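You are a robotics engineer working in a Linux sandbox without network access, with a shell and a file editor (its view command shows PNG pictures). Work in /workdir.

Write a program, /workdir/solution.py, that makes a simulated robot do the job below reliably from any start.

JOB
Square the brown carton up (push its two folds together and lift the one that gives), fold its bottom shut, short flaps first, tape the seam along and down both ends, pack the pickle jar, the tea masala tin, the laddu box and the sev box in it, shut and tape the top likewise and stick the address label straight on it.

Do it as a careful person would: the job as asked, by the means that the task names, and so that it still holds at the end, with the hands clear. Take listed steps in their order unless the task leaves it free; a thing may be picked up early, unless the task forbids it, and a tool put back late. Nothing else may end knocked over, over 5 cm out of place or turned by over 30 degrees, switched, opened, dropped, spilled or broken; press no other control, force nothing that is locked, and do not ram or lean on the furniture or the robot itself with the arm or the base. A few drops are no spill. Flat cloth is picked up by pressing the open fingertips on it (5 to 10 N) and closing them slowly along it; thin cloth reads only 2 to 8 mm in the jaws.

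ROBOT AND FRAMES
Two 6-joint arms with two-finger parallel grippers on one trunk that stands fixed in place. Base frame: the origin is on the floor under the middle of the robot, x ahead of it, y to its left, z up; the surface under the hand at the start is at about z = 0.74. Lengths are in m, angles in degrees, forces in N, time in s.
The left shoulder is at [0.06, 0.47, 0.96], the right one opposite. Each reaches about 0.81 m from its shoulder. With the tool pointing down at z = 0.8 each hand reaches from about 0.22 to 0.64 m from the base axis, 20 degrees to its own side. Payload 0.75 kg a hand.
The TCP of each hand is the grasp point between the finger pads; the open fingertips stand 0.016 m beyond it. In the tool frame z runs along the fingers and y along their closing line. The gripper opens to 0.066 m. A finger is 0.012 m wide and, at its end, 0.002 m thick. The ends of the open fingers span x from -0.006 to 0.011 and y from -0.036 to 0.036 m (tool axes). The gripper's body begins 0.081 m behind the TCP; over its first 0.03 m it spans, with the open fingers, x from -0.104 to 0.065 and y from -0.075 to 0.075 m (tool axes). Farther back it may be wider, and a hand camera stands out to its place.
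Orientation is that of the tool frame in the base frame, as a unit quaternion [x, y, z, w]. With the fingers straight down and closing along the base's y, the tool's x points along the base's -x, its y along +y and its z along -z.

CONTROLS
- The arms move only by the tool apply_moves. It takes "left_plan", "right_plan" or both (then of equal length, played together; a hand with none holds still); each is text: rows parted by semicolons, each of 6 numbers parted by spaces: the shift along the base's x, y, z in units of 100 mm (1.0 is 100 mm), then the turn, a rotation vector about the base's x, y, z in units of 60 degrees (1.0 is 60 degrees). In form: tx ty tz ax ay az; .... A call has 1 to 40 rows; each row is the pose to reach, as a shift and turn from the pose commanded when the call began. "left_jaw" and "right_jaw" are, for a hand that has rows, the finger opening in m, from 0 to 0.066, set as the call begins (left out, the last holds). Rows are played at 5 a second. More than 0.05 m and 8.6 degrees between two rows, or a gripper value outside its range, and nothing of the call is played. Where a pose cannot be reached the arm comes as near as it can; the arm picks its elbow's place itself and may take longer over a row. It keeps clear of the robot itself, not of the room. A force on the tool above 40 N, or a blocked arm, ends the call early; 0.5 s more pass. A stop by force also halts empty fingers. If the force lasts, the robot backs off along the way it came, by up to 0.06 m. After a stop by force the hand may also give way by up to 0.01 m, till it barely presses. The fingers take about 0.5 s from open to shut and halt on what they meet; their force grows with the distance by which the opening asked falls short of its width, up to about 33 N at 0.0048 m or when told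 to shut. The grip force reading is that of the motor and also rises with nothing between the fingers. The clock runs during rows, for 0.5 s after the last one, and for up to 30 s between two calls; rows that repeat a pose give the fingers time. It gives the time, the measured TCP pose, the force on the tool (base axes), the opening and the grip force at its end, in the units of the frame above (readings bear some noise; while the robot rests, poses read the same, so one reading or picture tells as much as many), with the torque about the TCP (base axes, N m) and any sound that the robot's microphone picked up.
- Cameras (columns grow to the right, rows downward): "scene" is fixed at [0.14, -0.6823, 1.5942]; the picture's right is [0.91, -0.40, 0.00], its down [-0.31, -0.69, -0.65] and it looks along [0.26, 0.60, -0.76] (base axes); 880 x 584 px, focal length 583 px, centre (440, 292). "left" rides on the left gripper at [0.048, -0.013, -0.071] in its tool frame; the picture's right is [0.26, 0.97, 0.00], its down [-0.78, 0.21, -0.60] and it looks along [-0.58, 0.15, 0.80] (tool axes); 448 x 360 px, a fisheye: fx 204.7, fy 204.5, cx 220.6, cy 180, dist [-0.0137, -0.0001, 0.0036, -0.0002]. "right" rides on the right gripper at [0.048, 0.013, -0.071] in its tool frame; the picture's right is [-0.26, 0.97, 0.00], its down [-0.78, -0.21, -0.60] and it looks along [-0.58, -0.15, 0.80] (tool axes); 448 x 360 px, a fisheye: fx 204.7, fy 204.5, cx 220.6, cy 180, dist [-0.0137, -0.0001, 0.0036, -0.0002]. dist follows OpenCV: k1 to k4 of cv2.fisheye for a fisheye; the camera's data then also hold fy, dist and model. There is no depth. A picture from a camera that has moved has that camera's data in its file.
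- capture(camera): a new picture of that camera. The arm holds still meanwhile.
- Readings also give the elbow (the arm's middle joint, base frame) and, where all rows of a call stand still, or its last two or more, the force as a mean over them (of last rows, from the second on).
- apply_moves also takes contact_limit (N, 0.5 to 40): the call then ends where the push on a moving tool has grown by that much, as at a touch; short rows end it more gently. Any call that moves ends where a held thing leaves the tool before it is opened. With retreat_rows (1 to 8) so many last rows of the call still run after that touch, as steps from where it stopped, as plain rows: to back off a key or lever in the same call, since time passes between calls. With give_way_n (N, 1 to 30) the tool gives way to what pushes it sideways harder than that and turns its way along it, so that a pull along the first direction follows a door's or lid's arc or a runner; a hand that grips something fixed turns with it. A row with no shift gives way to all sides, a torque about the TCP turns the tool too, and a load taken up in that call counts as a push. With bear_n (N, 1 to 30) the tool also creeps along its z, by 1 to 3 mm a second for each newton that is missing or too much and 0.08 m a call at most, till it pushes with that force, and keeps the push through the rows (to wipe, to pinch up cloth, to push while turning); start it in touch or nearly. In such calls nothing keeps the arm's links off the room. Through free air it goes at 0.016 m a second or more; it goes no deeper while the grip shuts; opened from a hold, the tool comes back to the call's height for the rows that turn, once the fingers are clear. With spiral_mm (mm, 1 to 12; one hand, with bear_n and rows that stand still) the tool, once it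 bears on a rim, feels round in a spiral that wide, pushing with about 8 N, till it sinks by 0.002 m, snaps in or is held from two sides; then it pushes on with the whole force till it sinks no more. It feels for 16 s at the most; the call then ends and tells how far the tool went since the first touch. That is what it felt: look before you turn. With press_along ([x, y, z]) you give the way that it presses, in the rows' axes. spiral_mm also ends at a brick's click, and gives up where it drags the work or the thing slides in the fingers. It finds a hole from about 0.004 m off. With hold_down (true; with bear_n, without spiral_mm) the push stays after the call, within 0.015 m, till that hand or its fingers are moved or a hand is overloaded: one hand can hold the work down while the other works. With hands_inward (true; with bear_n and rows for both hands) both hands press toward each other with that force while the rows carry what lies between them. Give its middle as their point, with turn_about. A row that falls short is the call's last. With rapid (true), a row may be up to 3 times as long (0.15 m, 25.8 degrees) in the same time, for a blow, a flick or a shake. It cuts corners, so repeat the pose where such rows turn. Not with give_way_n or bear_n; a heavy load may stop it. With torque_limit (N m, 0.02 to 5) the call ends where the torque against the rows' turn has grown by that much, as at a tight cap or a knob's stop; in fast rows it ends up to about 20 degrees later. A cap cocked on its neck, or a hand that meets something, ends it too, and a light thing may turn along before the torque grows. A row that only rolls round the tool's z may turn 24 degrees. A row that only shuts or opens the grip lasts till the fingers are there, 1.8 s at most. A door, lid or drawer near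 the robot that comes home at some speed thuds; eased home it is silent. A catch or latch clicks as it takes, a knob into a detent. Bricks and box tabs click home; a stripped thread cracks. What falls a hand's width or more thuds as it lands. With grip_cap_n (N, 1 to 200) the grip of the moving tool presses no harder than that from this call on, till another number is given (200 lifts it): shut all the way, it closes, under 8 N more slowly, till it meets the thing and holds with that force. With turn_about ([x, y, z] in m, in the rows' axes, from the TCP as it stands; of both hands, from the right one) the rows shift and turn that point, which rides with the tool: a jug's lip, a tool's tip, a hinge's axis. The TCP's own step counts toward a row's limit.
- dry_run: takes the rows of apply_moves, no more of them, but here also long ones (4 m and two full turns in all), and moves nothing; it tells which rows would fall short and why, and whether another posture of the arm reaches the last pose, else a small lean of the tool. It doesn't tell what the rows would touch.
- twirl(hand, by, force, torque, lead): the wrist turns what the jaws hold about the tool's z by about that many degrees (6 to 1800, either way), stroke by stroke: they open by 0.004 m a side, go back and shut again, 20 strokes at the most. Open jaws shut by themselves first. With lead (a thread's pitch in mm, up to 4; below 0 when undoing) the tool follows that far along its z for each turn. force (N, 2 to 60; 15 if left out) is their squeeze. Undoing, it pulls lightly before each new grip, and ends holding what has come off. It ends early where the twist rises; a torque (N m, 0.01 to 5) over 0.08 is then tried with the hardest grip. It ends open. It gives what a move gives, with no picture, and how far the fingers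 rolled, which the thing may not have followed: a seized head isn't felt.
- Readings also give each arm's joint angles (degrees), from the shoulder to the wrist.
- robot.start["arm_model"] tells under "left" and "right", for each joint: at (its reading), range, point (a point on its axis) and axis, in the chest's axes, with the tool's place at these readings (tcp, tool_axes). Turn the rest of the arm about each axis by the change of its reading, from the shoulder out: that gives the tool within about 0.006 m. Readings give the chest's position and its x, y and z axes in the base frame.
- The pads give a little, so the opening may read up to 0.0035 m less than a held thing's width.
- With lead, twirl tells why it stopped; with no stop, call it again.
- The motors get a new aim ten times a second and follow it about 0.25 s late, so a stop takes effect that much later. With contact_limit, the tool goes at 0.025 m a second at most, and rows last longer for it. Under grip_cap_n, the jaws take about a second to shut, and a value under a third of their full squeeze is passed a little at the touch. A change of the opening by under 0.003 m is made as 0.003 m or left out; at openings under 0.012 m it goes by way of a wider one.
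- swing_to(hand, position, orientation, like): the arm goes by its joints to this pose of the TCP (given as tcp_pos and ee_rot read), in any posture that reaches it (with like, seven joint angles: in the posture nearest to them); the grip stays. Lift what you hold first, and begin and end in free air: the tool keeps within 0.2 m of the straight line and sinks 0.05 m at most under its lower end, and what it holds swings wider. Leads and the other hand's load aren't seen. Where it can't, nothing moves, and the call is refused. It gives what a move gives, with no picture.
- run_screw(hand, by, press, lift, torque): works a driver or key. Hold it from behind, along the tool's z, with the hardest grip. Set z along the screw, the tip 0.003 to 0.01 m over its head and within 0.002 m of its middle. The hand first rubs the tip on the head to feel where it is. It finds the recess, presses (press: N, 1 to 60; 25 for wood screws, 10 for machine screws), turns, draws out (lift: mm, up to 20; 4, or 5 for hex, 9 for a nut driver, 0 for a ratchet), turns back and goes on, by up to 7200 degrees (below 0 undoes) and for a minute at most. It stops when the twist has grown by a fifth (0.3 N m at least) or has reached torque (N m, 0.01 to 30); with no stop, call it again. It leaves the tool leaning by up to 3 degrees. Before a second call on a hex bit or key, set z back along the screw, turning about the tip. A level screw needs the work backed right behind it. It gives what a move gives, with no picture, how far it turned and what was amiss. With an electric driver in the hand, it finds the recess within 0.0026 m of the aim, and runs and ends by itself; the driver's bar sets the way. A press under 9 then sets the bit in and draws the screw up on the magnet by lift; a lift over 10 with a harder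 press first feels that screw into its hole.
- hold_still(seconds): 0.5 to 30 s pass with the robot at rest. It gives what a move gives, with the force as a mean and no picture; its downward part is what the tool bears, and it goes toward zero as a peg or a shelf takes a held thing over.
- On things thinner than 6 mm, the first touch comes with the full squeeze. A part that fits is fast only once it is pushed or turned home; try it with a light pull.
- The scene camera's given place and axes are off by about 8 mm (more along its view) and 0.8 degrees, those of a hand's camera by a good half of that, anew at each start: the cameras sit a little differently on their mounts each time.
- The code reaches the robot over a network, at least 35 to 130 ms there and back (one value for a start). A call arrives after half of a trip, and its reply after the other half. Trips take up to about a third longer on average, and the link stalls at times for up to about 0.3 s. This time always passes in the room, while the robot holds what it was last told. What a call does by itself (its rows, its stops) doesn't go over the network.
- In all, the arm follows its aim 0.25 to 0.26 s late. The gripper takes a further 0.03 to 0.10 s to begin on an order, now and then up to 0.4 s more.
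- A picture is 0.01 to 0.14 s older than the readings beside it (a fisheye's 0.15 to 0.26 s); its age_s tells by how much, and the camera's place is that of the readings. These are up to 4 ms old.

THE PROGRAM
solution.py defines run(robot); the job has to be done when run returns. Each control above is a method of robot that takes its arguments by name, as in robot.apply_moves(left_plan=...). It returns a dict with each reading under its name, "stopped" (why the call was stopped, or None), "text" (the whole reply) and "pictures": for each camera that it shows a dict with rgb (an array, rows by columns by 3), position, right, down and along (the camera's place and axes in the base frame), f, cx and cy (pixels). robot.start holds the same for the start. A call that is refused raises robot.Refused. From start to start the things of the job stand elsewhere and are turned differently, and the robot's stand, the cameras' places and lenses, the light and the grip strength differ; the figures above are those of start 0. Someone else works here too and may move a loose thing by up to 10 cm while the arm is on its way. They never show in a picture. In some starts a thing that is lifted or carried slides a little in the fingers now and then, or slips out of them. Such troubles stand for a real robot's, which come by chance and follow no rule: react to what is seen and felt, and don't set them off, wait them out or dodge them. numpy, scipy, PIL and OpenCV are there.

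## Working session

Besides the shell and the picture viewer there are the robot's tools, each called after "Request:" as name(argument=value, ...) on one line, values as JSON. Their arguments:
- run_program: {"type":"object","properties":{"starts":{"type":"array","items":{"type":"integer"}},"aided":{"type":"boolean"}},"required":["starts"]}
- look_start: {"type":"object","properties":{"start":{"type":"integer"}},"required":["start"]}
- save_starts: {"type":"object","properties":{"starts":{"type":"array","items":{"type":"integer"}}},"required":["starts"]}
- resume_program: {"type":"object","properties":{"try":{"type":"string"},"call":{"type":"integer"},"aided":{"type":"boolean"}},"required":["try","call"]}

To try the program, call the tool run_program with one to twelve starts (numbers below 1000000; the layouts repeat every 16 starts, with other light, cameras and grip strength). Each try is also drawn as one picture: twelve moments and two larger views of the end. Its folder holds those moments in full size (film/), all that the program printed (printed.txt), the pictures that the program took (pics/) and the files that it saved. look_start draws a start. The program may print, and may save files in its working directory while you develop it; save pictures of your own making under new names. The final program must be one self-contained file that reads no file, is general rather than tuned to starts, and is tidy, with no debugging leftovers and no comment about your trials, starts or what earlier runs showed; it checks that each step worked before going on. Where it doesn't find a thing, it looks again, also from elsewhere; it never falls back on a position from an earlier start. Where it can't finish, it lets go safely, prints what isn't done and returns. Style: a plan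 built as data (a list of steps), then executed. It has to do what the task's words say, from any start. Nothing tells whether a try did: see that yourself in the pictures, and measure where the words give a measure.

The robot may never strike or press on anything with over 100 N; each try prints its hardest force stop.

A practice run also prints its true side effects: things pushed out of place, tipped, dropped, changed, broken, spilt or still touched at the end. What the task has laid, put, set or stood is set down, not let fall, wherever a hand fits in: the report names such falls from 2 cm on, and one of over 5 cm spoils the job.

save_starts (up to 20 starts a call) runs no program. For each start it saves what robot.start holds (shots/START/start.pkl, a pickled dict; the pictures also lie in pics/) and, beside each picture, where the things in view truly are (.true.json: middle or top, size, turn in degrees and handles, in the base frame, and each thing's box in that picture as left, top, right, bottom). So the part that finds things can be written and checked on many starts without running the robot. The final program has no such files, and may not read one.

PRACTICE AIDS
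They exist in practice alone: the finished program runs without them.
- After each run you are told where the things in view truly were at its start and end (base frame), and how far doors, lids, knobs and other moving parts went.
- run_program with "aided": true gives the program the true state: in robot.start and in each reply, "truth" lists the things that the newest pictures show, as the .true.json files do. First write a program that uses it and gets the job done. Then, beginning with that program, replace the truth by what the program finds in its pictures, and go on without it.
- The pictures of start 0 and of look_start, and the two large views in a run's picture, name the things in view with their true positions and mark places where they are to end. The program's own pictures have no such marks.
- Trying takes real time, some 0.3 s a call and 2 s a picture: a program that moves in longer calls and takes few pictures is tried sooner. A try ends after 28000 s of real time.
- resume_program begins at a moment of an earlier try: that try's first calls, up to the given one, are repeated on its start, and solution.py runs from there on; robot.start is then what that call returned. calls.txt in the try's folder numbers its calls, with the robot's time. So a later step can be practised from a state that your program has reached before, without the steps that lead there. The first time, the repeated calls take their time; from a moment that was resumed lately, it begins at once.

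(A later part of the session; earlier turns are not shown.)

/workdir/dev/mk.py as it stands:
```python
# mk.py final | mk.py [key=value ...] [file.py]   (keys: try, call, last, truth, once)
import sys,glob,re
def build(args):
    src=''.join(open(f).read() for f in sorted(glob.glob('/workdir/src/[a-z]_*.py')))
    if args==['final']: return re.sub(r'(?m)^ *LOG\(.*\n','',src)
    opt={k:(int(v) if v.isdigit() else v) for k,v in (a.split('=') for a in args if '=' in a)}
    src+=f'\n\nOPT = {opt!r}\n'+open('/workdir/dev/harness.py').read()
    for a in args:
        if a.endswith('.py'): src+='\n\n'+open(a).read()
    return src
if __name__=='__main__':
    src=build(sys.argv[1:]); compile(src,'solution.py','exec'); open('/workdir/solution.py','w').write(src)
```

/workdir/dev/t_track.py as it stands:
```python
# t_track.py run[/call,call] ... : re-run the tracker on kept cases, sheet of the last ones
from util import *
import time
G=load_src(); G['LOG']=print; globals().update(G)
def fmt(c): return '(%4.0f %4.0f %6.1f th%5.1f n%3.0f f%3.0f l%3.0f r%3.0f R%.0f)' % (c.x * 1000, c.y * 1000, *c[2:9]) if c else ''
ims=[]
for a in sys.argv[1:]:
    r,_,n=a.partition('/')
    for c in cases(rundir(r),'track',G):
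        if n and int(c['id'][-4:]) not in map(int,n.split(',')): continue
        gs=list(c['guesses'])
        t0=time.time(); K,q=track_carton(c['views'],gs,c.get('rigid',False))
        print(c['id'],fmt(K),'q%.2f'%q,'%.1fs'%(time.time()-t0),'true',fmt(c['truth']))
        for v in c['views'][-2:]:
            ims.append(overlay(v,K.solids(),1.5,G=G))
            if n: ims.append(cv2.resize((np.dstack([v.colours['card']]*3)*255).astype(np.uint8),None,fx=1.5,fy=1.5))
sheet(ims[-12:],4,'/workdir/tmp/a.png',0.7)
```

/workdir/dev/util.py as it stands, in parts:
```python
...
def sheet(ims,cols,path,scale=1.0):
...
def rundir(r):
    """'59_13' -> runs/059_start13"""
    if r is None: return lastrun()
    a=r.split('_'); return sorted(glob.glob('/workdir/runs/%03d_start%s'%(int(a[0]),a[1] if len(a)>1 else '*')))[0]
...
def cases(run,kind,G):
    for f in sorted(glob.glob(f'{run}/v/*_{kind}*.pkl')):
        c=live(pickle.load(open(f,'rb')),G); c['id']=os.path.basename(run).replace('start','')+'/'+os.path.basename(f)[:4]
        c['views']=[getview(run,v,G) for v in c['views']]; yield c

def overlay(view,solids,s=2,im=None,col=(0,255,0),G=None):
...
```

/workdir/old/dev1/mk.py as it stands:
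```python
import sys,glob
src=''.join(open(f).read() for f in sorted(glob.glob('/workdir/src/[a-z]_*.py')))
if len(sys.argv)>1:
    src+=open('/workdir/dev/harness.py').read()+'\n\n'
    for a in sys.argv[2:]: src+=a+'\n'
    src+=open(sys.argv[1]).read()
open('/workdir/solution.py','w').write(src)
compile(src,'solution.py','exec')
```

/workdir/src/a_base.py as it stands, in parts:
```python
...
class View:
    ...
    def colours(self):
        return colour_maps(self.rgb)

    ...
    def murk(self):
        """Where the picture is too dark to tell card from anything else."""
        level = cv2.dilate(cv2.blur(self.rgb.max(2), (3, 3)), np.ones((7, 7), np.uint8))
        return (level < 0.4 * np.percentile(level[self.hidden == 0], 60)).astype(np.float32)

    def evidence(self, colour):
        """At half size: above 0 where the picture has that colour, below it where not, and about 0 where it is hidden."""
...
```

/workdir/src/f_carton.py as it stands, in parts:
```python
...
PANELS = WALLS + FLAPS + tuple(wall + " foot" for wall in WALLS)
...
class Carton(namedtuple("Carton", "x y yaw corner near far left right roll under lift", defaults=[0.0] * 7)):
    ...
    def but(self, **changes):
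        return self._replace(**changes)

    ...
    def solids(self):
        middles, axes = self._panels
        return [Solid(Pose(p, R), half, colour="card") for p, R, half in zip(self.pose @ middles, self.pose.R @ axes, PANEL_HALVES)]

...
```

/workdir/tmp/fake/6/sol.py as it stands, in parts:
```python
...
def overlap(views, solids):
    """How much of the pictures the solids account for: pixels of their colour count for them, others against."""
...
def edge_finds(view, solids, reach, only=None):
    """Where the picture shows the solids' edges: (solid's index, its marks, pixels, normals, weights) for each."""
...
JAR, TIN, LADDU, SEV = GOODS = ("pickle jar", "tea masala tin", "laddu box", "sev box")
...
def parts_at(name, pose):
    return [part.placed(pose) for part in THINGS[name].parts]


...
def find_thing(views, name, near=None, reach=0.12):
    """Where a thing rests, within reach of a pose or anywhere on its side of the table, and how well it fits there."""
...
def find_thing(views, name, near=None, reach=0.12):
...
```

```bash
cd /workdir; cat src/k_flaps.py
```

```text
# ---------------------------------------------------------------- folding the flaps

# Where a fingertip goes: the flap's angle, the distance from its hinge and the height over the middle of its board.
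RAISE = ((0, 0.055, 0.006), (8, 0.055, 0.006))
FOLD_SHORT = RAISE + ((35, 0.055, 0.006), (60, 0.048, 0.006), (90, 0.035, 0.006), (110, 0.034, 0.004), (126, 0.034, 0.001))
FOLD_OVER_GOODS = FOLD_SHORT[:5] + ((95, 0.034, 0.004), (100, 0.034, 0.001))
FOLD_LONG = RAISE + ((40, 0.055, 0.006), (65, 0.05, 0.006), (90, 0.04, 0.004), (90, 0.04, 0.001))
SPREAD = ((0, 0.052, -0.006), (-30, 0.05, -0.006), (-60, 0.048, -0.006), (-90, 0.045, -0.006))
# A flap that gives more readily than the opposite one is pushed near its hinge, or the carton would slide away under it.
SPREAD_FURTHER = tuple((angle, radius - 0.022, height) for angle, radius, height in SPREAD)
# The angle to which a flap springs back after each of these.
REST = {RAISE: -9.0, FOLD_SHORT: 73.0, FOLD_OVER_GOODS: 57.0, SPREAD: -45.0}


def stroke(carton, wall, stops, along, *form):
    """A hand's way through stops, from just behind the flap as it stands."""
    angle = getattr(carton, wall)
    if stops == SPREAD:
        stops = ((max(angle, 0) + 14, 0.088, -0.006), (max(angle, 0) + 12, 0.06, -0.006)) + (SPREAD_FURTHER if angle < -15 else stops)
    else:
        c, s = cos_sin(min(angle, 0))
        stops = ((0, FLAP * c + 0.02, 0.024 - FLAP * s), (0, 0.05 * c, 0.024 - FLAP * s)) + stops
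    R = attitude(*form)
    return [tips_at(carton.flap(wall, angle) @ vec(along, height, radius), R).ahead(0.004) for angle, radius, height in stops]


def flaps_seen(job, angles, *others):
    """The carton after its flaps were bent to rest at these angles. Flaps that were bent thrice over are taken to lie so."""
    job.look(job.carton.but(**angles), *others)
    if job.attempt > 1:
        job.note_carton(job.carton.but(**angles))
    return job.carton


def push_flaps(job, walls, stops, leans, seconds, back, right_jaws=0.0):
    """Both hands push opposite flaps through their stops, hold them there and go back through some of the stops.

    Open jaws keep both fingertips on their flap, so that the carton can't turn away."""
    keep_post(job)
    carton = job.carton
    walls, stops, jaws = (dict(zip(HANDS, pair)) for pair in (walls, stops, (0.0, right_jaws)))

    def legs(hand, *form):
        way = stroke(carton, walls[hand], stops[hand], 0.0, *form)
        return [Leg(way[:1], jaws[hand]), Leg(way, jaws[hand], PANELS, [wall + " flap" for wall in walls.values()])]
    forms = job.choose_pair({hand: attitudes(carton.panel(walls[hand]).R[:, 1], leans, *([0], (0, 180)) if jaws[hand] else ())
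                             for hand in HANDS}, legs, lambda azimuth, lean, *_: 1e-4 * (max(leans) - lean))
    ways = {hand: legs(hand, *forms[hand])[1].poses for hand in HANDS}
    job.travel(**{hand: ways[hand][0] for hand in HANDS}, jaws=jaws, rest=2)
    job.mind_carton()
    job.move(**{hand: ways[hand][1:] for hand in HANDS}, speed=0.06, free=False)
    job.wait(seconds)
    job.move(**{hand: [way[i] for i in back] + [way[back[-1]].ahead(-0.05)] for hand, way in ways.items()}, speed=0.1)
    return flaps_seen(job, {walls[hand]: REST[stops[hand]] for hand in HANDS}, carton)


def fold_short_flaps(job):
    left = FOLD_OVER_GOODS if job.carton.under else FOLD_SHORT
    carton = push_flaps(job, ("left", "right"), (left, FOLD_SHORT), (-5, 5, 15, 25), 6, (6, 5))
    if min(carton.left, carton.right) < 48:
        raise Failure("the short flaps don't stay folded")


def spread_flaps(job, *walls):
    carton = push_flaps(job, walls, (SPREAD, SPREAD), (-10, 0, 10, 20, 30), 2, (4, 3), 0.066)
    if max(getattr(carton, wall) for wall in walls) > -30:
        raise Failure("the flaps don't stay spread")


def raise_flaps(job, *walls):
    carton = push_flaps(job, walls, (RAISE, RAISE), (-15, -5, 5, 15, 25), 2, (2,))
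    if min(getattr(carton, wall) for wall in walls) < -28:
        raise Failure("the flaps don't stay up")


def wedge(carton, tilt, sway, flip, across):
    """The way of the open right hand that holds both short flaps down, one by a tip and one by a flank."""
    R = turn(X, sway) @ turn(Y, tilt)
    return [carton.top @ tool(vec(x, across, z) + R @ vec(0.034, 0, 0.016), R @ -Z, R @ X * flip)
            for x, z in ((-0.062, 0.085), (-0.062, 0.04), (-0.049, -0.007))]


def push_long_flap(job, hand, wall, alongs):
    """Pushes a long flap shut and keeps the finger on it. Returns the way back."""
    def legs(hand, *option):
        return [Leg(stroke(job.carton, wall, FOLD_LONG, *option), 0.0, PANELS, [wall + " flap"])]
    options = [(along, *form) for along in alongs for form in attitudes(job.carton.panel(wall).R[:, 1], (5, 15, 25, 35))]
    way = legs(hand, *job.choose(hand, options, legs, lambda along, *form: 0.15 * abs(along - alongs[0])))[0].poses
    job.travel(**{hand: way[0]}, jaws={hand: 0.0}, rest=1)
    job.move(**{hand: way[1:]}, speed=0.06, rest=1, free=False)
    job.note_carton(job.carton.but(**{wall: 90.0}))
    return way[6:2:-1] + [way[3].ahead(-0.03)]


def cover_short_flaps(job):
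    """With the short flaps held down, brings the far flap over them. Returns the way of the left hand, which still holds it."""
    if min(job.carton.left, job.carton.right) < 48:
        fold_short_flaps(job)
    carton = job.carton
    arc = [carton.toward(carton.but(far=46.0), share) for share in np.linspace(0, 1, 5)]

    def legs(hand, *option):
        if hand == "right":
            return [Leg(wedge(carton, *option), 0.066, ignore=("left flap", "right flap"))]
        return [Leg([pinch(step, "far", *option, away=away)], width, ignore=FLAPS[1:])
                for step, away, width in ((arc[0], 1, 0.03), (arc[0], 0, 0.03), (arc[-1], 0, 0.004))]
    job.solids["far flap"] = [step.solids()[PANELS.index("far flap")] for step in arc]
    options = job.choose_pair({"left": product((-75, -68), (1, -1), [-0.088], [0.022]),
                               "right": product((24, 28), range(-30, 31, 5), (1, -1), (-0.03, -0.02, -0.01, 0))}, legs)
    job.note_carton(carton)
    grips = [pinch(step, "far", *options["left"]) for step in arc]
    holding = wedge(carton, *options["right"])
    job.travel(left=grips[0].ahead(-0.045), right=holding[0], jaws={"left": 0.03, "right": 0.066}, rest=2)
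    job.mind_carton()
    job.move(left=grips[0], speed=0.05, rest=1)
    job.move(jaws={"left": 0.0}, rest=4, free=False)
    if job.width("left") < 0.0012:
        raise Failure("the far flap was missed")
    job.move(right=holding[1:], speed=0.06, rest=1, free=False)
    job.move(left=grips[1:], spin=20, rest=1, free=False)
    job.move(right=holding[1::-1], speed=0.08)
    job.note_carton(arc[-1].but(left=88.0, right=88.0))
    return grips


def fold_long_flaps(job):
    """Brings both long flaps over the short ones and creases them shut."""
    keep_post(job)
    grips = cover_short_flaps(job) if max(job.carton.near, job.carton.far) < 30 else None
    right = push_long_flap(job, "right", "near", (0.035, 0.02, 0.0, -0.02))
    if grips:
        job.move(left=grips[2], jaws={"left": 0.03}, rest=1)
        job.move(left=grips[2].ahead(-0.085))
        job.note_carton(job.carton.but(far=25.0))
    left = push_long_flap(job, "left", "far", (-0.03, -0.015, -0.045, -0.06))
    job.wait(6)
    job.move(left=left, right=right, speed=0.08)
    carton = flaps_seen(job, dict(near=52.0, far=50.0, left=87.0, right=87.0))
    if min(carton.near, carton.far) < 35:
        raise Failure("the long flaps don't stay folded")
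```

```bash
cd /workdir/dev; awk '/^== 11 /,/^== 18/' ../runs/088_start85/log.txt | grep -E "^==|track|!!" | cut -c1-200; python3 t_track.py 88_85/309,343,358
```

```text
== 11 spread the short flaps [223] sim 517 real 1058
  track [226] (381 -8 -88.9 th89.8 n0 f3 l-3 r0 R0) q0.51 0.3s true (378 -3 -89.4 th90.1 n1 f1 l0 r1 R0)
  track [232] (381 -5 -89.3 th90.0 n0 f3 l-42 r-45 R0) q0.74 5.2s true (378 -4 -89.5 th90.1 n1 f1 l-47 r-49 R0)
== 12 spread the long flaps [232] sim 533 real 1088
  track [235] (381 -5 -89.6 th90.0 n0 f3 l-42 r-45 R0) q0.50 0.3s true (378 -4 -89.6 th90.1 n1 f1 l-47 r-49 R0)
  track [241] (380 -7 -89.6 th89.7 n-45 f-48 l-42 r-45 R0) q0.81 2.3s true (378 -5 -90.0 th90.1 n-44 f-45 l-47 r-49 R0)
== 13 pack the pickle jar [241] sim 556 real 1133
  track [252] (381 -6 -90.0 th89.7 n-45 f-48 l-42 r-45 R0) q0.76 0.2s true (378 -5 -90.0 th90.1 n-44 f-45 l-47 r-49 R0)
  track [258] (381 -6 -89.9 th89.7 n-45 f-48 l-42 r-45 R0) q0.73 0.4s true (378 -5 -90.0 th90.1 n-44 f-45 l-47 r-49 R0)
== 14 pack the tea masala tin [258] sim 588 real 1203
  track [268] (380 -6 -89.4 th89.7 n-45 f-48 l-42 r-45 R0) q0.79 0.2s true (378 -5 -90.0 th90.1 n-44 f-45 l-47 r-49 R0)
  track [274] (378 -4 -90.8 th89.7 n-45 f-48 l-42 r-45 R0) q0.83 0.2s true (376 -2 -91.2 th90.1 n-44 f-45 l-47 r-49 R0)
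== 15 pack the laddu box [274] sim 615 real 1253
  track [284] (378 -4 -90.8 th89.7 n-45 f-48 l-42 r-45 R0) q0.69 0.2s true (376 -2 -91.2 th90.1 n-44 f-45 l-47 r-49 R0)
  track [290] (378 -9 -90.5 th89.7 n-45 f-48 l-42 r-45 R0) q0.71 0.2s true (376 -6 -90.9 th90.1 n-44 f-45 l-47 r-48 R0)
== 16 pack the sev box [290] sim 646 real 1304
  track [300] (380 -7 -89.7 th89.7 n-45 f-48 l-42 r-45 R0) q0.66 0.2s true (376 -6 -90.8 th90.1 n-44 f-45 l-47 r-48 R0)
  track [306] (379 -8 -90.1 th89.7 n-45 f-48 l-42 r-45 R0) q0.77 0.2s true (376 -6 -90.8 th90.1 n-44 f-45 l-47 r-48 R0)
== 17 see that all is packed [306] sim 676 real 1359
  track [309] (378 -8 -90.4 th89.1 n-45 f-48 l12 r-45 R0) q0.69 2.5s true (376 -6 -90.8 th90.1 n-44 f-45 l-47 r-48 R0)
== 18 raise the long flaps [311] sim 684 real 1375
088_85/0309 ( 378   -8  -90.4 th 89.1 n-45 f-48 l 12 r-45 R0) q0.69 2.1s true ( 376   -6  -90.8 th 90.1 n-44 f-45 l-47 r-48 R0)
088_85/0343 ( 376   29  -90.8 th 89.3 n -9 f -3 l -6 r-33 R0) q0.61 2.3s true ( 375   40  -91.5 th 90.1 n-10 f -4 l-47 r-45 R0)
088_85/0358 ( 376   39  -90.9 th 88.1 n -9 f -3 l -3 r-33 R0) q0.60 2.1s true ( 375   40  -91.6 th 90.1 n-10 f -4 l-47 r-36 R0)
```

View /workdir/tmp/a.png

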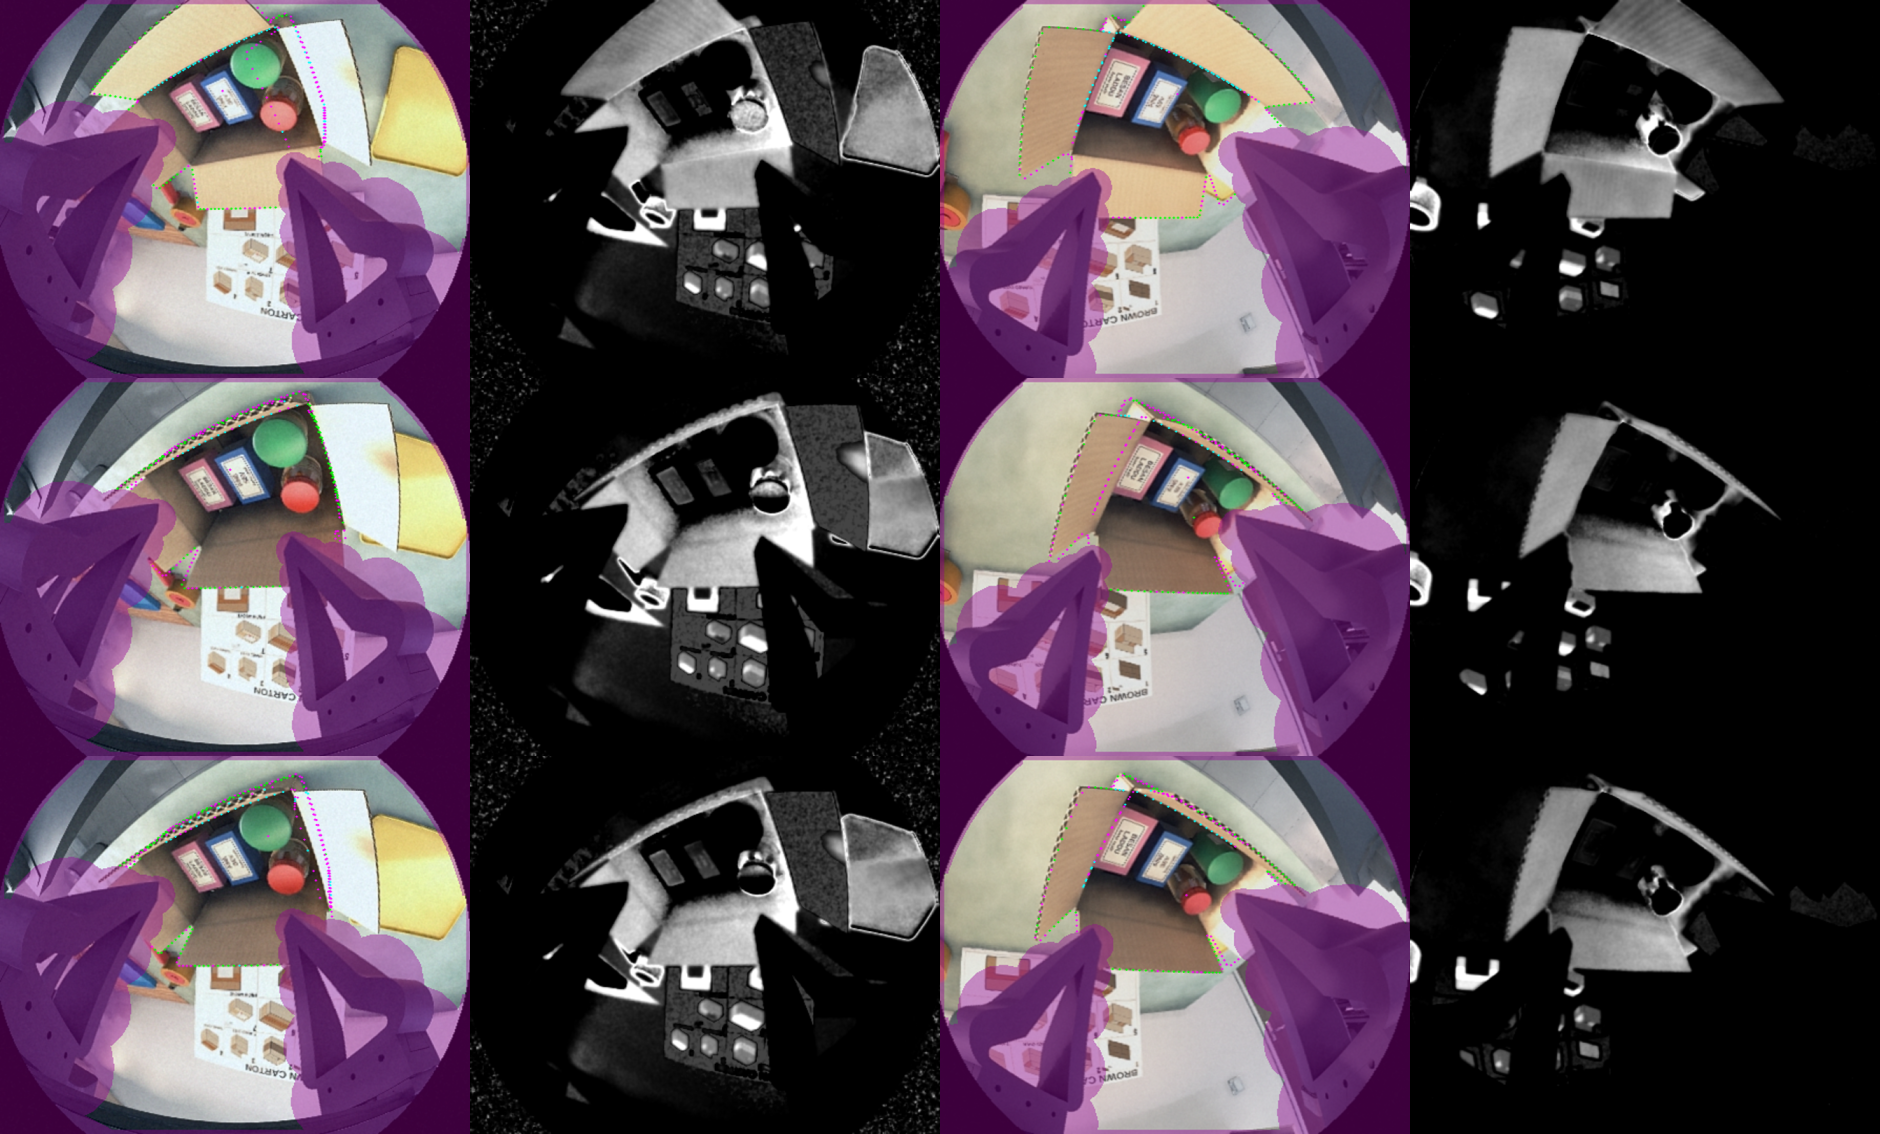

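```bash
cd /workdir; sed -n '/^class View/,$p' src/a_base.py; cat > /tmp/t.py <<'EOF'
from off import *
d=rundir('88_85')
for c in cases(d,'track',G):
    if c['id'][-4:] not in ('0309','0343'): continue
    v=c['views'][0]
    for p in [(330,80),(345,100),(335,60),(360,130)]: print(p,v.rgb[p[1],p[0]],v.colours['card'][p[1],p[0]],v.murk[p[1],p[0]], v.evidence('card')[p[1]//2,p[0]//2])
    K=c['truth']
    angles=np.arange(-60,31,6.0)
    for a in angles:
        s=K.but(left=a).solids()
        e=[]
        for view in c['views']:
            e.append(sum(np.nansum(np.minimum(4*w[m[:,2]>0.034],2)-0.5) for _,m,_,_,w in edge_finds(view,s,2.5,PANELS.index('left flap'))))
        print(a, [round(overlap([v],s)/10,1) for v in c['views']], np.round(e,1))
EOF
cd dev; PYTHONPATH=/workdir/dev:$PYTHONPATH python3 /tmp/t.py
```

```text
class View:
    """A picture with its lens and the pose of its camera."""

    def __init__(self, picture):
        self.rgb = np.asarray(picture["rgb"])
        axes = np.column_stack([picture["right"], picture["down"], picture["along"]])
        self.pose = Pose(picture["position"], Rotation.from_matrix(axes).as_matrix())
        self.focal = vec(picture["f"], picture.get("fy", picture["f"]))
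        self.centre = vec(picture["cx"], picture["cy"]) - 0.5
        self.dist = np.asarray(picture["dist"]) if picture.get("model") == "fisheye" else None
        rim = cv2.morphologyEx((self.rgb.max(2) < 14).astype(np.uint8), cv2.MORPH_OPEN, np.ones((9, 9), np.uint8))
        self.hidden = cv2.dilate(np.pad(rim[1:-1, 1:-1], 1, constant_values=1), np.ones((7, 7), np.uint8))
        self.evidences = {}

    @cached_property
    def colours(self):
        return colour_maps(self.rgb)

    @cached_property
    def murk(self):
        """Where the picture is too dark to tell card from anything else."""
        level = cv2.dilate(cv2.blur(self.rgb.max(2), (3, 3)), np.ones((7, 7), np.uint8))
        return (level < 0.4 * np.percentile(level[self.hidden == 0], 60)).astype(np.float32)

    def evidence(self, colour):
        """At half size: above 0 where the picture has that colour, below it where not, and about 0 where it is hidden."""
        if colour not in self.evidences:
            likeness = self.colours[colour]
            if colour in ("pink", "blue", "white"):
                likeness = np.maximum(likeness, filled(likeness > 0.4))
            unknown = (self.hidden > 0) | (self.rgb.min(2) > 250) & (likeness < 0.24)
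            full = np.where(unknown, -0.1, np.clip(2.5 * likeness - 0.7, -0.7, 1)).astype(np.float32)
            self.evidences[colour] = cv2.resize(full, None, fx=0.5, fy=0.5, interpolation=cv2.INTER_AREA)
        return self.evidences[colour]

    def shows(self, pixels):
        return sample(self.hidden, pixels) == 0

    def hide(self, balls):
        """Marks the part of the picture that balls (x, y, z and radius) cover as hidden."""
        for *middle, radius in balls:
            ray = middle - self.pose.p
            distance = np.linalg.norm(ray)
            if distance > 1.2 * radius and ray @ self.pose.R[:, 2] > 0:
                across = tool(middle, ray, np.cross(ray, vec(0.36, 0.48, 0.8)))
                rim = across @ np.column_stack([Solid.CIRCLE * radius / np.sqrt(1 - (radius / distance) ** 2), np.zeros(20)])
                cv2.fillPoly(self.hidden, [np.clip(self.project(rim), -3e3, 3e3).round().astype(np.int32)], 1)

    def _bend(self, angle):
        return angle * (1 + sum(k * angle ** (2 * i + 2) for i, k in enumerate(self.dist)))

    def project(self, points, pose=None):
        q = (pose or self.pose).inv() @ points
        if self.dist is None:
            return q[..., :2] / np.maximum(q[..., 2:], 1e-3) * self.focal + self.centre
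        r = np.maximum(np.linalg.norm(q[..., :2], axis=-1, keepdims=True), 1e-9)
        angle = np.minimum(np.arctan2(r, q[..., 2:]), 1.7)
        return q[..., :2] / r * self._bend(angle) * self.focal + self.centre

    def rays(self, pixels):
        m = (np.asarray(pixels, float) - self.centre) / self.focal
        if self.dist is None:
            d = np.concatenate([m, np.ones_like(m[..., :1])], -1)
        else:
            r = np.maximum(np.linalg.norm(m, axis=-1, keepdims=True), 1e-9)
            angle = r.copy()
            for _ in range(5):
                angle += r - self._bend(angle)
            d = np.concatenate([m / r * np.sin(angle), np.cos(angle)], -1)
        return (d / np.linalg.norm(d, axis=-1, keepdims=True)) @ self.pose.R.T

    def on_level(self, pixels, z):
        d = self.rays(pixels)
        return self.pose.p + d * (z - self.pose.p[2]) / np.minimum(d[..., 2:], -1e-3)
(330, 80) [224 238 227] 0.13185078 0.0 -0.34994155
(345, 100) [227 228 218] 0.066547684 0.0 -0.31215537
(335, 60) [232 242 220] 0.09241763 0.0 -0.43841517
(360, 130) [229 213 125] 0.44187903 0.0 0.46966937
-60.0 [np.float32(188.6), np.float32(179.6)] [-2.5  0. ]
-54.0 [np.float32(193.5), np.float32(179.1)] [-6.5  0. ]
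-48.0 [np.float32(199.2), np.float32(178.6)] [-3.9  0. ]
-42.0 [np.float32(201.8), np.float32(178.5)] [11.5  0. ]
-36.0 [np.float32(205.5), np.float32(178.0)] [-2.2  0. ]
-30.0 [np.float32(212.5), np.float32(178.1)] [-5.8  0. ]
-24.0 [np.float32(221.5), np.float32(178.5)] [1.3 0. ]
-18.0 [np.float32(230.6), np.float32(178.7)] [-5.6 -0.5]
-12.0 [np.float32(235.1), np.float32(179.3)] [-6.1 -0.5]
-6.0 [np.float32(235.4), np.float32(179.9)] [ 0.5 -1. ]
0.0 [np.float32(236.0), np.float32(180.8)] [-4.8 -1. ]
6.0 [np.float32(236.5), np.float32(182.4)] [ 0.4 -1.5]
12.0 [np.float32(236.7), np.float32(184.1)] [-3.5  0.5]
18.0 [np.float32(236.7), np.float32(185.7)] [-3.5  2. ]
24.0 [np.float32(236.7), np.float32(186.1)] [-5.5 -2.5]
30.0 [np.float32(236.7), np.float32(186.4)] [-1.9 -2.5]
(330, 80) [231 243 248] 0.2547709 0.0 -0.086573765
(345, 100) [231 243 249] 0.2698068 0.0 -0.05464296
(335, 60) [233 245 250] 0.25096783 0.0 -0.17507537
(360, 130) [233 246 252] 0.27 0.0 -0.024999976
-60.0 [np.float32(133.4), np.float32(78.2)] [-8.5  0. ]
-54.0 [np.float32(131.2), np.float32(77.9)] [-4.8  0. ]
-48.0 [np.float32(127.1), np.float32(77.4)] [-0.5  0. ]
-42.0 [np.float32(126.8), np.float32(77.1)] [1. 0.]
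-36.0 [np.float32(126.2), np.float32(77.0)] [-1.5  0. ]
-30.0 [np.float32(126.3), np.float32(76.8)] [-7.2  0. ]
-24.0 [np.float32(128.2), np.float32(76.9)] [-4.1  0. ]
-18.0 [np.float32(131.0), np.float32(76.5)] [-4.6  0. ]
-12.0 [np.float32(134.5), np.float32(76.5)] [-4.  0.]
-6.0 [np.float32(139.3), np.float32(76.7)] [-4.9 -0.5]
0.0 [np.float32(143.2), np.float32(76.8)] [ 0.5 -1. ]
6.0 [np.float32(144.1), np.float32(77.1)] [-4.4 -1. ]
12.0 [np.float32(144.4), np.float32(78.4)] [-4. -1.]
18.0 [np.float32(144.6), np.float32(79.2)] [-0.8 -1.5]
24.0 [np.float32(144.7), np.float32(80.7)] [-6.  -1.5]
30.0 [np.float32(144.7), np.float32(82.3)] [-2.9  0.5]
```

```bash
cd /workdir; grep -v -E "vantage|choose hugging|choose carrying" runs/088_start74/log.txt | grep -E "find|==|!!" | cut -c1-200 | head -30; cat > /tmp/t.py <<'EOF'
from off import *
d=rundir('88_74')
ims=[]
for c in list(cases(d,'findlad',G))[:4]:
    v=c['views'][-1]
    pose,q=find_thing(c['views'],LADDU,c.get('near'))
    print(c['id'],pose.p,q, c.keys())
    ims+= [overlay(v,parts_at(LADDU,pose),1.5,G=G), cv2.resize((np.dstack([v.colours['pink']]*3)*255).astype(np.uint8),None,fx=1.5,fy=1.5)]
sheet(ims,4,'/workdir/tmp/a.png',0.7)
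EOF
cd dev; PYTHONPATH=/workdir/dev:$PYTHONPATH python3 /tmp/t.py
```

```text
== 0 find the flat carton [0] sim 0 real 0
== 1 find the other things [30] sim 49 real 76
  find [34] pickle jar [532. 312.] -13.0 q0.82 0.2s err [-1.  4.] 84.0
  find [34] tea masala tin [509. 215.] 5.3 q0.85 0.2s err [2. 0.] -63.7
  find [34] laddu box [577. 302.] 85.2 q0.23 0.4s err [144. -33.] 7.2
  find [38] laddu box [571. 299.] 85.5 q0.10 1.2s err [138. -36.] 7.5
  find [42] laddu box [590. 289.] 63.5 q0.12 0.4s err [157. -46.] -14.5
  find [46] laddu box [554. 315.] 90.5 q0.14 0.5s err [121. -20.] 12.5
!! [46] attempt 0 Failure("the laddu box can't be found") [('survey', 1370), ('find', 1285)]
  find [58] pickle jar [530. 313.] 55.1 q0.79 0.2s err [-3.  5.] -27.9
  find [58] tea masala tin [509. 216.] -3.8 q0.83 0.2s err [2. 1.] -72.8
  find [58] laddu box [574. 300.] 77.1 q0.21 0.4s err [141. -35.] -0.9
  find [62] laddu box [568. 313.] 89.3 q0.15 0.4s err [135. -22.] 11.3
  find [66] laddu box [588. 287.] 68.6 q0.15 0.9s err [155. -48.] -9.4
  find [70] laddu box [504.  14.] 22.5 q0.00 0.4s err [  71. -321.] -55.5
!! [70] attempt 1 Failure("the laddu box can't be found") [('survey', 1370), ('find', 1285)]
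  find [82] pickle jar [531. 313.] -34.9 q0.77 0.2s err [-2.  5.] 62.1
  find [82] tea masala tin [509. 215.] 21.2 q0.86 0.2s err [2. 0.] -47.8
  find [82] laddu box [573. 303.] 76.3 q0.26 0.3s err [140. -32.] -1.7
  find [84] laddu box [513. 317.] 77.1 q0.38 0.3s err [ 80. -18.] -0.9
  find [88] laddu box [577. 299.] 80.2 q0.21 0.4s err [144. -36.] 2.2
  find [90] laddu box [580. 305.] 81.7 q0.23 0.1s err [147. -30.] 3.7
  find [94] laddu box [611. 285.] 75.5 q0.24 0.4s err [178. -50.] -2.5
  find [96] laddu box [505. 322.] 75.2 q0.19 0.2s err [ 72. -13.] -2.8
  find [100] laddu box [561. 299.] 78.2 q0.12 0.9s err [128. -36.] 0.2
!! [100] attempt 2 Failure("the laddu box can't be found") [('survey', 1370), ('find', 1285)]
  find [112] pickle jar [720.  15.] 0.0 q0.00 0.5s err [ 187. -293.] -83.0
  find [114] pickle jar [530. 313.] 10.5 q0.62 0.2s err [-3.  5.] -72.5
  find [112] tea masala tin [509. 216.] 5.0 q0.74 0.2s err [2. 1.] -64.0
  find [112] laddu box [569. 306.] 80.8 q0.22 0.7s err [136. -29.] 2.8
088_74/0034 [0.5773 0.302  0.757 ] 0.22916666666666666 dict_keys(['views', 'name', 'near', 'reach', 'truth', 'found', 'id'])
088_74/0038 [0.5714 0.2987 0.764 ] 0.10416666666666667 dict_keys(['views', 'name', 'near', 'reach', 'truth', 'found', 'id'])
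088_74/0042 [0.5896 0.2888 0.7634] 0.125 dict_keys(['views', 'name', 'near', 'reach', 'truth', 'found', 'id'])
088_74/0046 [0.5543 0.3155 0.7641] 0.14285714285714285 dict_keys(['views', 'name', 'near', 'reach', 'truth', 'found', 'id'])
```

View /workdir/tmp/a.png

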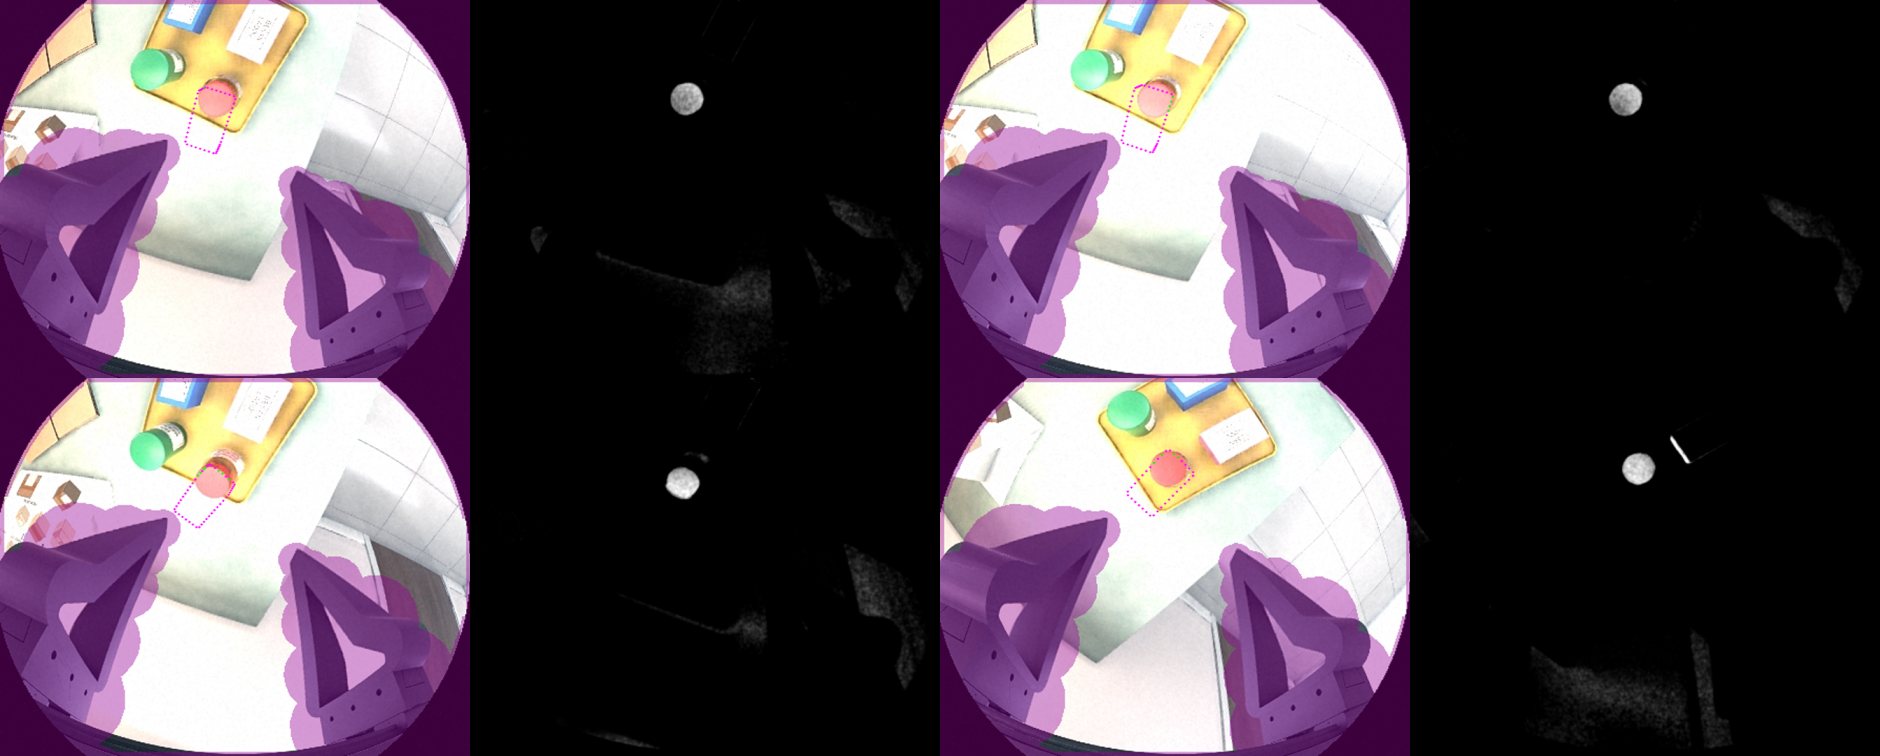

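```bash
cd /workdir; cat src/m_pack.py
```

```text
# ---------------------------------------------------------------- packing

# Where each of the goods stands in the carton, the level of the floor there, and how it leans to keep a finger off the wall.
BERTHS = {JAR: (-0.059, 0.034, -0.042, 0), TIN: (-0.058, -0.033, -0.042, 0),
          LADDU: (0.069, 0.0, -0.042, -12), SEV: (0.009, 0.0, -0.046, 0)}


def berth(carton, name, about_face=0):
    x, y, floor, lean = BERTHS[name]
    half = THINGS[name].parts[0].half
    return carton.pose @ Pose((x, y, floor + half[2] + half[0] * abs(cos_sin(lean)[1])), turn(Y, lean) @ turn(Z, about_face))


def is_packed(job, name):
    return (np.abs(job.carton.pose.inv() @ job.places[name].p)[:2] < (LENGTH / 2, WIDTH / 2)).all()


def set_down(job, place):
    """Lowers what the left hand holds to a place, lets go of it and draws the hand out upward."""
    name, grip = job.held["left"]
    job.move(left=place.ahead(0.02) @ grip, speed=0.06)
    if job.pose("left").p[2] > (place @ grip).p[2] + 0.03:
        raise Failure(f"something is in the way of the {name}")
    job.note_thing(name, place)
    job.move(left=(place @ grip).shifted(-0.001 * Z), speed=0.04, rest=1, free=False)
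    job.move(jaws={"left": 2 * THINGS[name].parts[0].half[0] + 0.007}, rest=3, grip_cap_n=200)
    job.note_let_go("left")
    clear = (place @ grip).ahead(-0.03)
    job.move(left=[clear, clear.shifted(0.11 * place.R[:, 2])], speed=0.08, rest=2)


def put_back(job):
    name, grip = job.held["left"]
    job.travel(left=(job.places[name] @ grip).shifted(0.09 * Z), speed=0.2, rest=2)
    set_down(job, job.places[name])


def pack(job, name):
    """Takes one of the goods by its top and sets it down in the carton."""
    body = THINGS[name].parts[0]
    keep_post(job)
    job.park("right")
    place = job.find(name)
    if is_packed(job, name):
        return

    def grip_at(pitch):
        return tool(vec(0, 0, body.half[2] - 0.014), turn(X, pitch) @ -Z, X).ahead(-0.016)

    def legs(hand, yaw, pitch, about_face):
        taken, packed = place @ Pose(R=turn(Z, yaw)) @ grip_at(pitch), berth(job.carton, name, about_face)
        return [Leg([taken.shifted(0.08 * Z), taken], 0.066, ignore=(name,)),
                Leg([packed.ahead(height) @ grip_at(pitch) for height in (0.13, 0)], 2 * body.half[0] + 0.007, WALLS + GOODS)]
    options = product(range(0, 360, 15) if body.rounding else (0, 180), range(-30, 31, 10), (0, 180))
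    yaw, pitch, about_face = job.choose("left", options, legs, lambda yaw, pitch, about_face: 2e-4 * abs(pitch))
    grip = grip_at(pitch)
    taken = legs("left", yaw, pitch, about_face)[0].poses[-1]
    job.travel(left=taken.shifted(0.06 * Z), jaws={"left": 0.066}, rest=2)
    seen = job.confirm(name)
    taken = taken.shifted(seen.p - place.p) if body.rounding else seen @ place.inv() @ taken
    job.move(left=taken.shifted(0.025 * Z), speed=0.06, rest=1)
    job.move(left=taken, speed=0.05, rest=1)
    job.move(jaws={"left": 0.0}, rest=6, free=False, grip_cap_n=20)
    if job.width("left") < 0.03:
        raise Failure(f"the {name} was missed")
    job.places[name] = taken @ grip.inv()
    job.note_held("left", name, grip, np.array([(0, y, 0, 0.036) for y in ((0,) if body.rounding else (-0.02, 0.02))]))
    job.move(left=taken.shifted(0.09 * Z), speed=0.08)
    job.travel(left=berth(job.carton, name, about_face).ahead(0.12) @ grip, speed=0.2, rest=2)
    job.confirm_carton("left")
    packed = berth(job.carton, name, about_face)
    job.move(left=packed.ahead(0.1) @ grip, speed=0.05, rest=1)
    set_down(job, packed)
    job.confirm_carton("left")


def check_packing(job):
    """Looks into the carton, and packs what isn't in it after all."""
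    for _ in range(3):
        job.look()
        views = [job.peek("left", job.carton.pose.p, heading(job.carton.pose.p - shoulder("left")), 80, 0.25)]
        fits = {name: find_thing(views, name, berth(job.carton, name)) for name in GOODS}
        missing = [name for name, (_, quality) in fits.items() if quality < 0.4]
        if not missing:
            return [job.solids.pop(name, None) for name in GOODS]
        for name in missing:
            pack(job, name)
    raise Failure("not all the goods are in the carton")


# ---------------------------------------------------------------- the label

LABEL_BALLS = np.array([(*(turn(Y, 43) @ vec(x, y, 0) - 0.057 * X), 0.02) for x in (0.04, 0.095) for y in (-0.02, 0.02)])
PULL = (vec(-0.043, 0, 0.026), vec(-0.033, 0, 0.075), vec(-0.033, 0, 0.135))


def label_grip(swing, dip, camera_up):
    """The tool's pose in the label's frame, with its pads on the end that stands out from the feeder."""
    R = turn(Y, dip)
    return tool(vec(-0.048, 0, 0), R @ turn(Z, swing) @ X, R @ Z * (swing if camera_up else -swing)).ahead(-0.016)


def label_spots(carton):
    """The places where the label lies straight on the carton's top."""
    return [carton.top @ Pose((0, across, BOARD / 2), turn(Z, about_face)) for across in (-0.02, 0.02) for about_face in (0, 180)]


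def laying(spot, grip):
    """The way of the hand that lays the hanging label down, free end first, without dragging it."""
    return [spot @ grip.shifted(vec(0.1 - np.sqrt(0.01 - height ** 2), 0, height)) for height in (0.07, 0.06, 0.05, 0.04, 0.03, 0.024)]


def label_leg(spot, grip):
    """The hand's way as it lays the label and draws its fingers off the end."""
    way = laying(spot, grip)
    return Leg([way[0], way[-1], way[-1].shifted(-0.05 * spot.R[:, 0])], 0.008, PANELS)


def pinning(spot, height, *form):
    """The pose of the left hand with its fingertips over the label's free end."""
    return tips_at(spot @ vec(0.04, 0, height), attitude(*form))


def pin_choice(job, spot):
    """The left hand's options for pinning the label at a spot, and the ways that they stand for."""
    forms = attitudes(job.carton.top.R[:, 1], (10, 25, 40), (-40, -20, 0, 20, 40), range(0, 360, 30))
    return forms, lambda hand, *form: [Leg([pinning(spot, height, *form) for height in (0.04, 0.004)], 0.0, PANELS)]


def rated_spots(job):
    """The places for the label, each with the room that the left hand lacks there."""
    return [(spot, AMPLE - job.ranked("left", *pin_choice(job, spot))[0][0]) for spot in label_spots(job.carton)]


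def take_label(job):
    """Pulls the label off its feeder, with a grip from which it can be laid on the carton."""
    job.note_let_go("right")
    place = job.find(LABEL)

    def legs(hand, spot, lack, *form):
        grip = label_grip(*form)
        return [Leg([place @ grip.shifted(by) for by in (PULL[0], -0.035 * X, 0 * X)], 0.03, [LABEL]), label_leg(spot, grip)]

    def cost(spot, lack, swing, dip, camera_up):
        return 0.7 * lack + 1e-4 * (abs(abs(swing) - 65) + abs(dip - 30)) + 0.008 * (not camera_up)
    forms = list(product([*range(-90, -39, 5), *range(40, 91, 5)], (25, 30, 38), (True, False)))
    *_, swing, dip, camera_up = job.choose("right", [spot + form for spot in rated_spots(job) for form in forms], legs, cost)
    grip = label_grip(swing, dip, camera_up)
    job.travel(right=place @ grip.shifted(vec(-0.035, 0, 0.015)), jaws={"right": 0.066}, rest=2)
    place = job.confirm(LABEL) if camera_up else place
    job.move(right=[place @ grip.shifted(-back * X) for back in (0.035, 0.017)], jaws={"right": 0.03}, speed=0.04, rest=1)
    job.move(right=place @ grip, speed=0.04, rest=1)
    job.move(jaws={"right": 0.0}, rest=4, free=False)
    job.note_held("right", LABEL, grip, LABEL_BALLS)
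    job.move(right=[place @ grip.shifted(by) for by in PULL], speed=0.05)


def pin_label(job, spot, form):
    """Presses the left fingertips on the label, further and further till the carton holds them well back."""
    job.travel(left=pinning(spot, 0.04, *form), jaws={"left": 0.0}, rest=1)
    job.move(left=pinning(spot, 0.008, *form), speed=0.05, rest=1)
    for height in (-0.005, -0.009, -0.013, -0.017):
        job.move(left=pinning(spot, height, *form), speed=0.03, rest=2, free=False)
        if job.pose("left").p[2] - job.goal("left").p[2] > 0.008:
            break


def lay_label(job):
    """Lays the label on the carton; the left hand pins it there while the right one lets go.

    The right jaws shut again afterwards, so that they hold the label anew if it has stayed on a finger."""
    grip = job.held["right"][1]
    job.note_held("right", LABEL, grip, LABEL_BALLS)
    spot, _ = job.choose("right", rated_spots(job), lambda hand, spot, lack: [label_leg(spot, grip)], lambda spot, lack: 0.7 * lack)
    way = laying(spot, grip)
    form = job.choose("left", *pin_choice(job, spot), beside=job.sweep("right", Leg(way[-1:], 0.008)))
    job.travel(right=way[0].shifted(0.03 * Z), rest=2)
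    job.note_held("right", LABEL, grip, LABEL_BALLS[:0])
    job.move(right=way, speed=0.04, rest=1)
    pin_label(job, spot, form)
    loose = way[-1].shifted(0.003 * Z)
    job.move(right=loose, jaws={"right": 0.008}, rest=4, free=False)
    job.move(right=loose.shifted(-0.05 * spot.R[:, 0]), speed=0.03, free=False)
    job.back_off("right")
    job.move(left=[pinning(spot, height, *form) for height in (0.008, 0.04)], jaws={"right": 0.0})


def label_on_feeder(job):
    target = job.places[LABEL] @ focus(LABEL)
    view = job.peek("right", target, heading(target - shoulder("right")), 75, 0.28)
    return find_thing([view], LABEL, job.places[LABEL])[1] > 0.5


def label_on_carton(job):
    """Where the last look shows the label on the carton's top, or None."""
    def pose(values):
        return job.carton.top @ flat_pose(*values, BOARD / 2)

    def build(values):
        return [THINGS[LABEL].parts[-1].placed(pose(values))]
    rough = max((climb(lambda values: overlap(job.views, build(values)), (0, across, 0), (0.01, 0.01, 8)) for across in (-0.02, 0.02)),
                key=lambda result: result[1])[0]
    values, quality = fit_edges(job.views, build, rough, vec(0.005, 0.005, 4))
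    LOG('  label', values, round(quality, 2))
    return pose(values) if quality > 0.35 and (np.abs(values[:2]) < (0.07, 0.05)).all() else None


def stick_label(job):
    if label_on_carton(job) is None:
        job.park("left")
        if not job.holds(LABEL) or label_on_feeder(job):
            take_label(job)
        lay_label(job)
        job.look()
    if label_on_carton(job) is None:
        raise Failure("the label isn't on the carton")
    job.note_let_go("right")


def smooth_label(job):
    """Presses the label on from end to end, with a fingertip near each of its long edges."""
    spot = label_on_carton(job) or label_spots(job.carton)[0]

    def dabs(heights, *form):
        return [tips_at(spot @ vec(x, 0, z), attitude(*form)) for x in np.linspace(0.048, -0.048, 5) for z in heights]
    choice = (attitudes(spot.R[:, 0], range(-40, 41, 10), [0], (0, 180)), lambda hand, *form: [Leg(dabs([0.003], *form), 0.054, PANELS)],
              lambda azimuth, lean, *_: 1e-4 * abs(lean))
    hand = max(HANDS, key=lambda hand: job.ranked(hand, *choice)[0][0])
    job.park(other(hand))
    way = dabs((0.012, -0.008, 0.012), *job.choose(hand, *choice))
    job.travel(**{hand: way[0].shifted(0.02 * Z)}, jaws={hand: 0.054})
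    job.move(**{hand: way + [way[-1].shifted(0.03 * Z)]}, speed=0.04)
    job.look()
    spot = label_on_carton(job)
    if spot is None or abs(wrap(heading(spot.R[:, 0]) - job.carton.yaw, 180)) > 8:
        raise Failure("the label doesn't lie straight on the carton")
```

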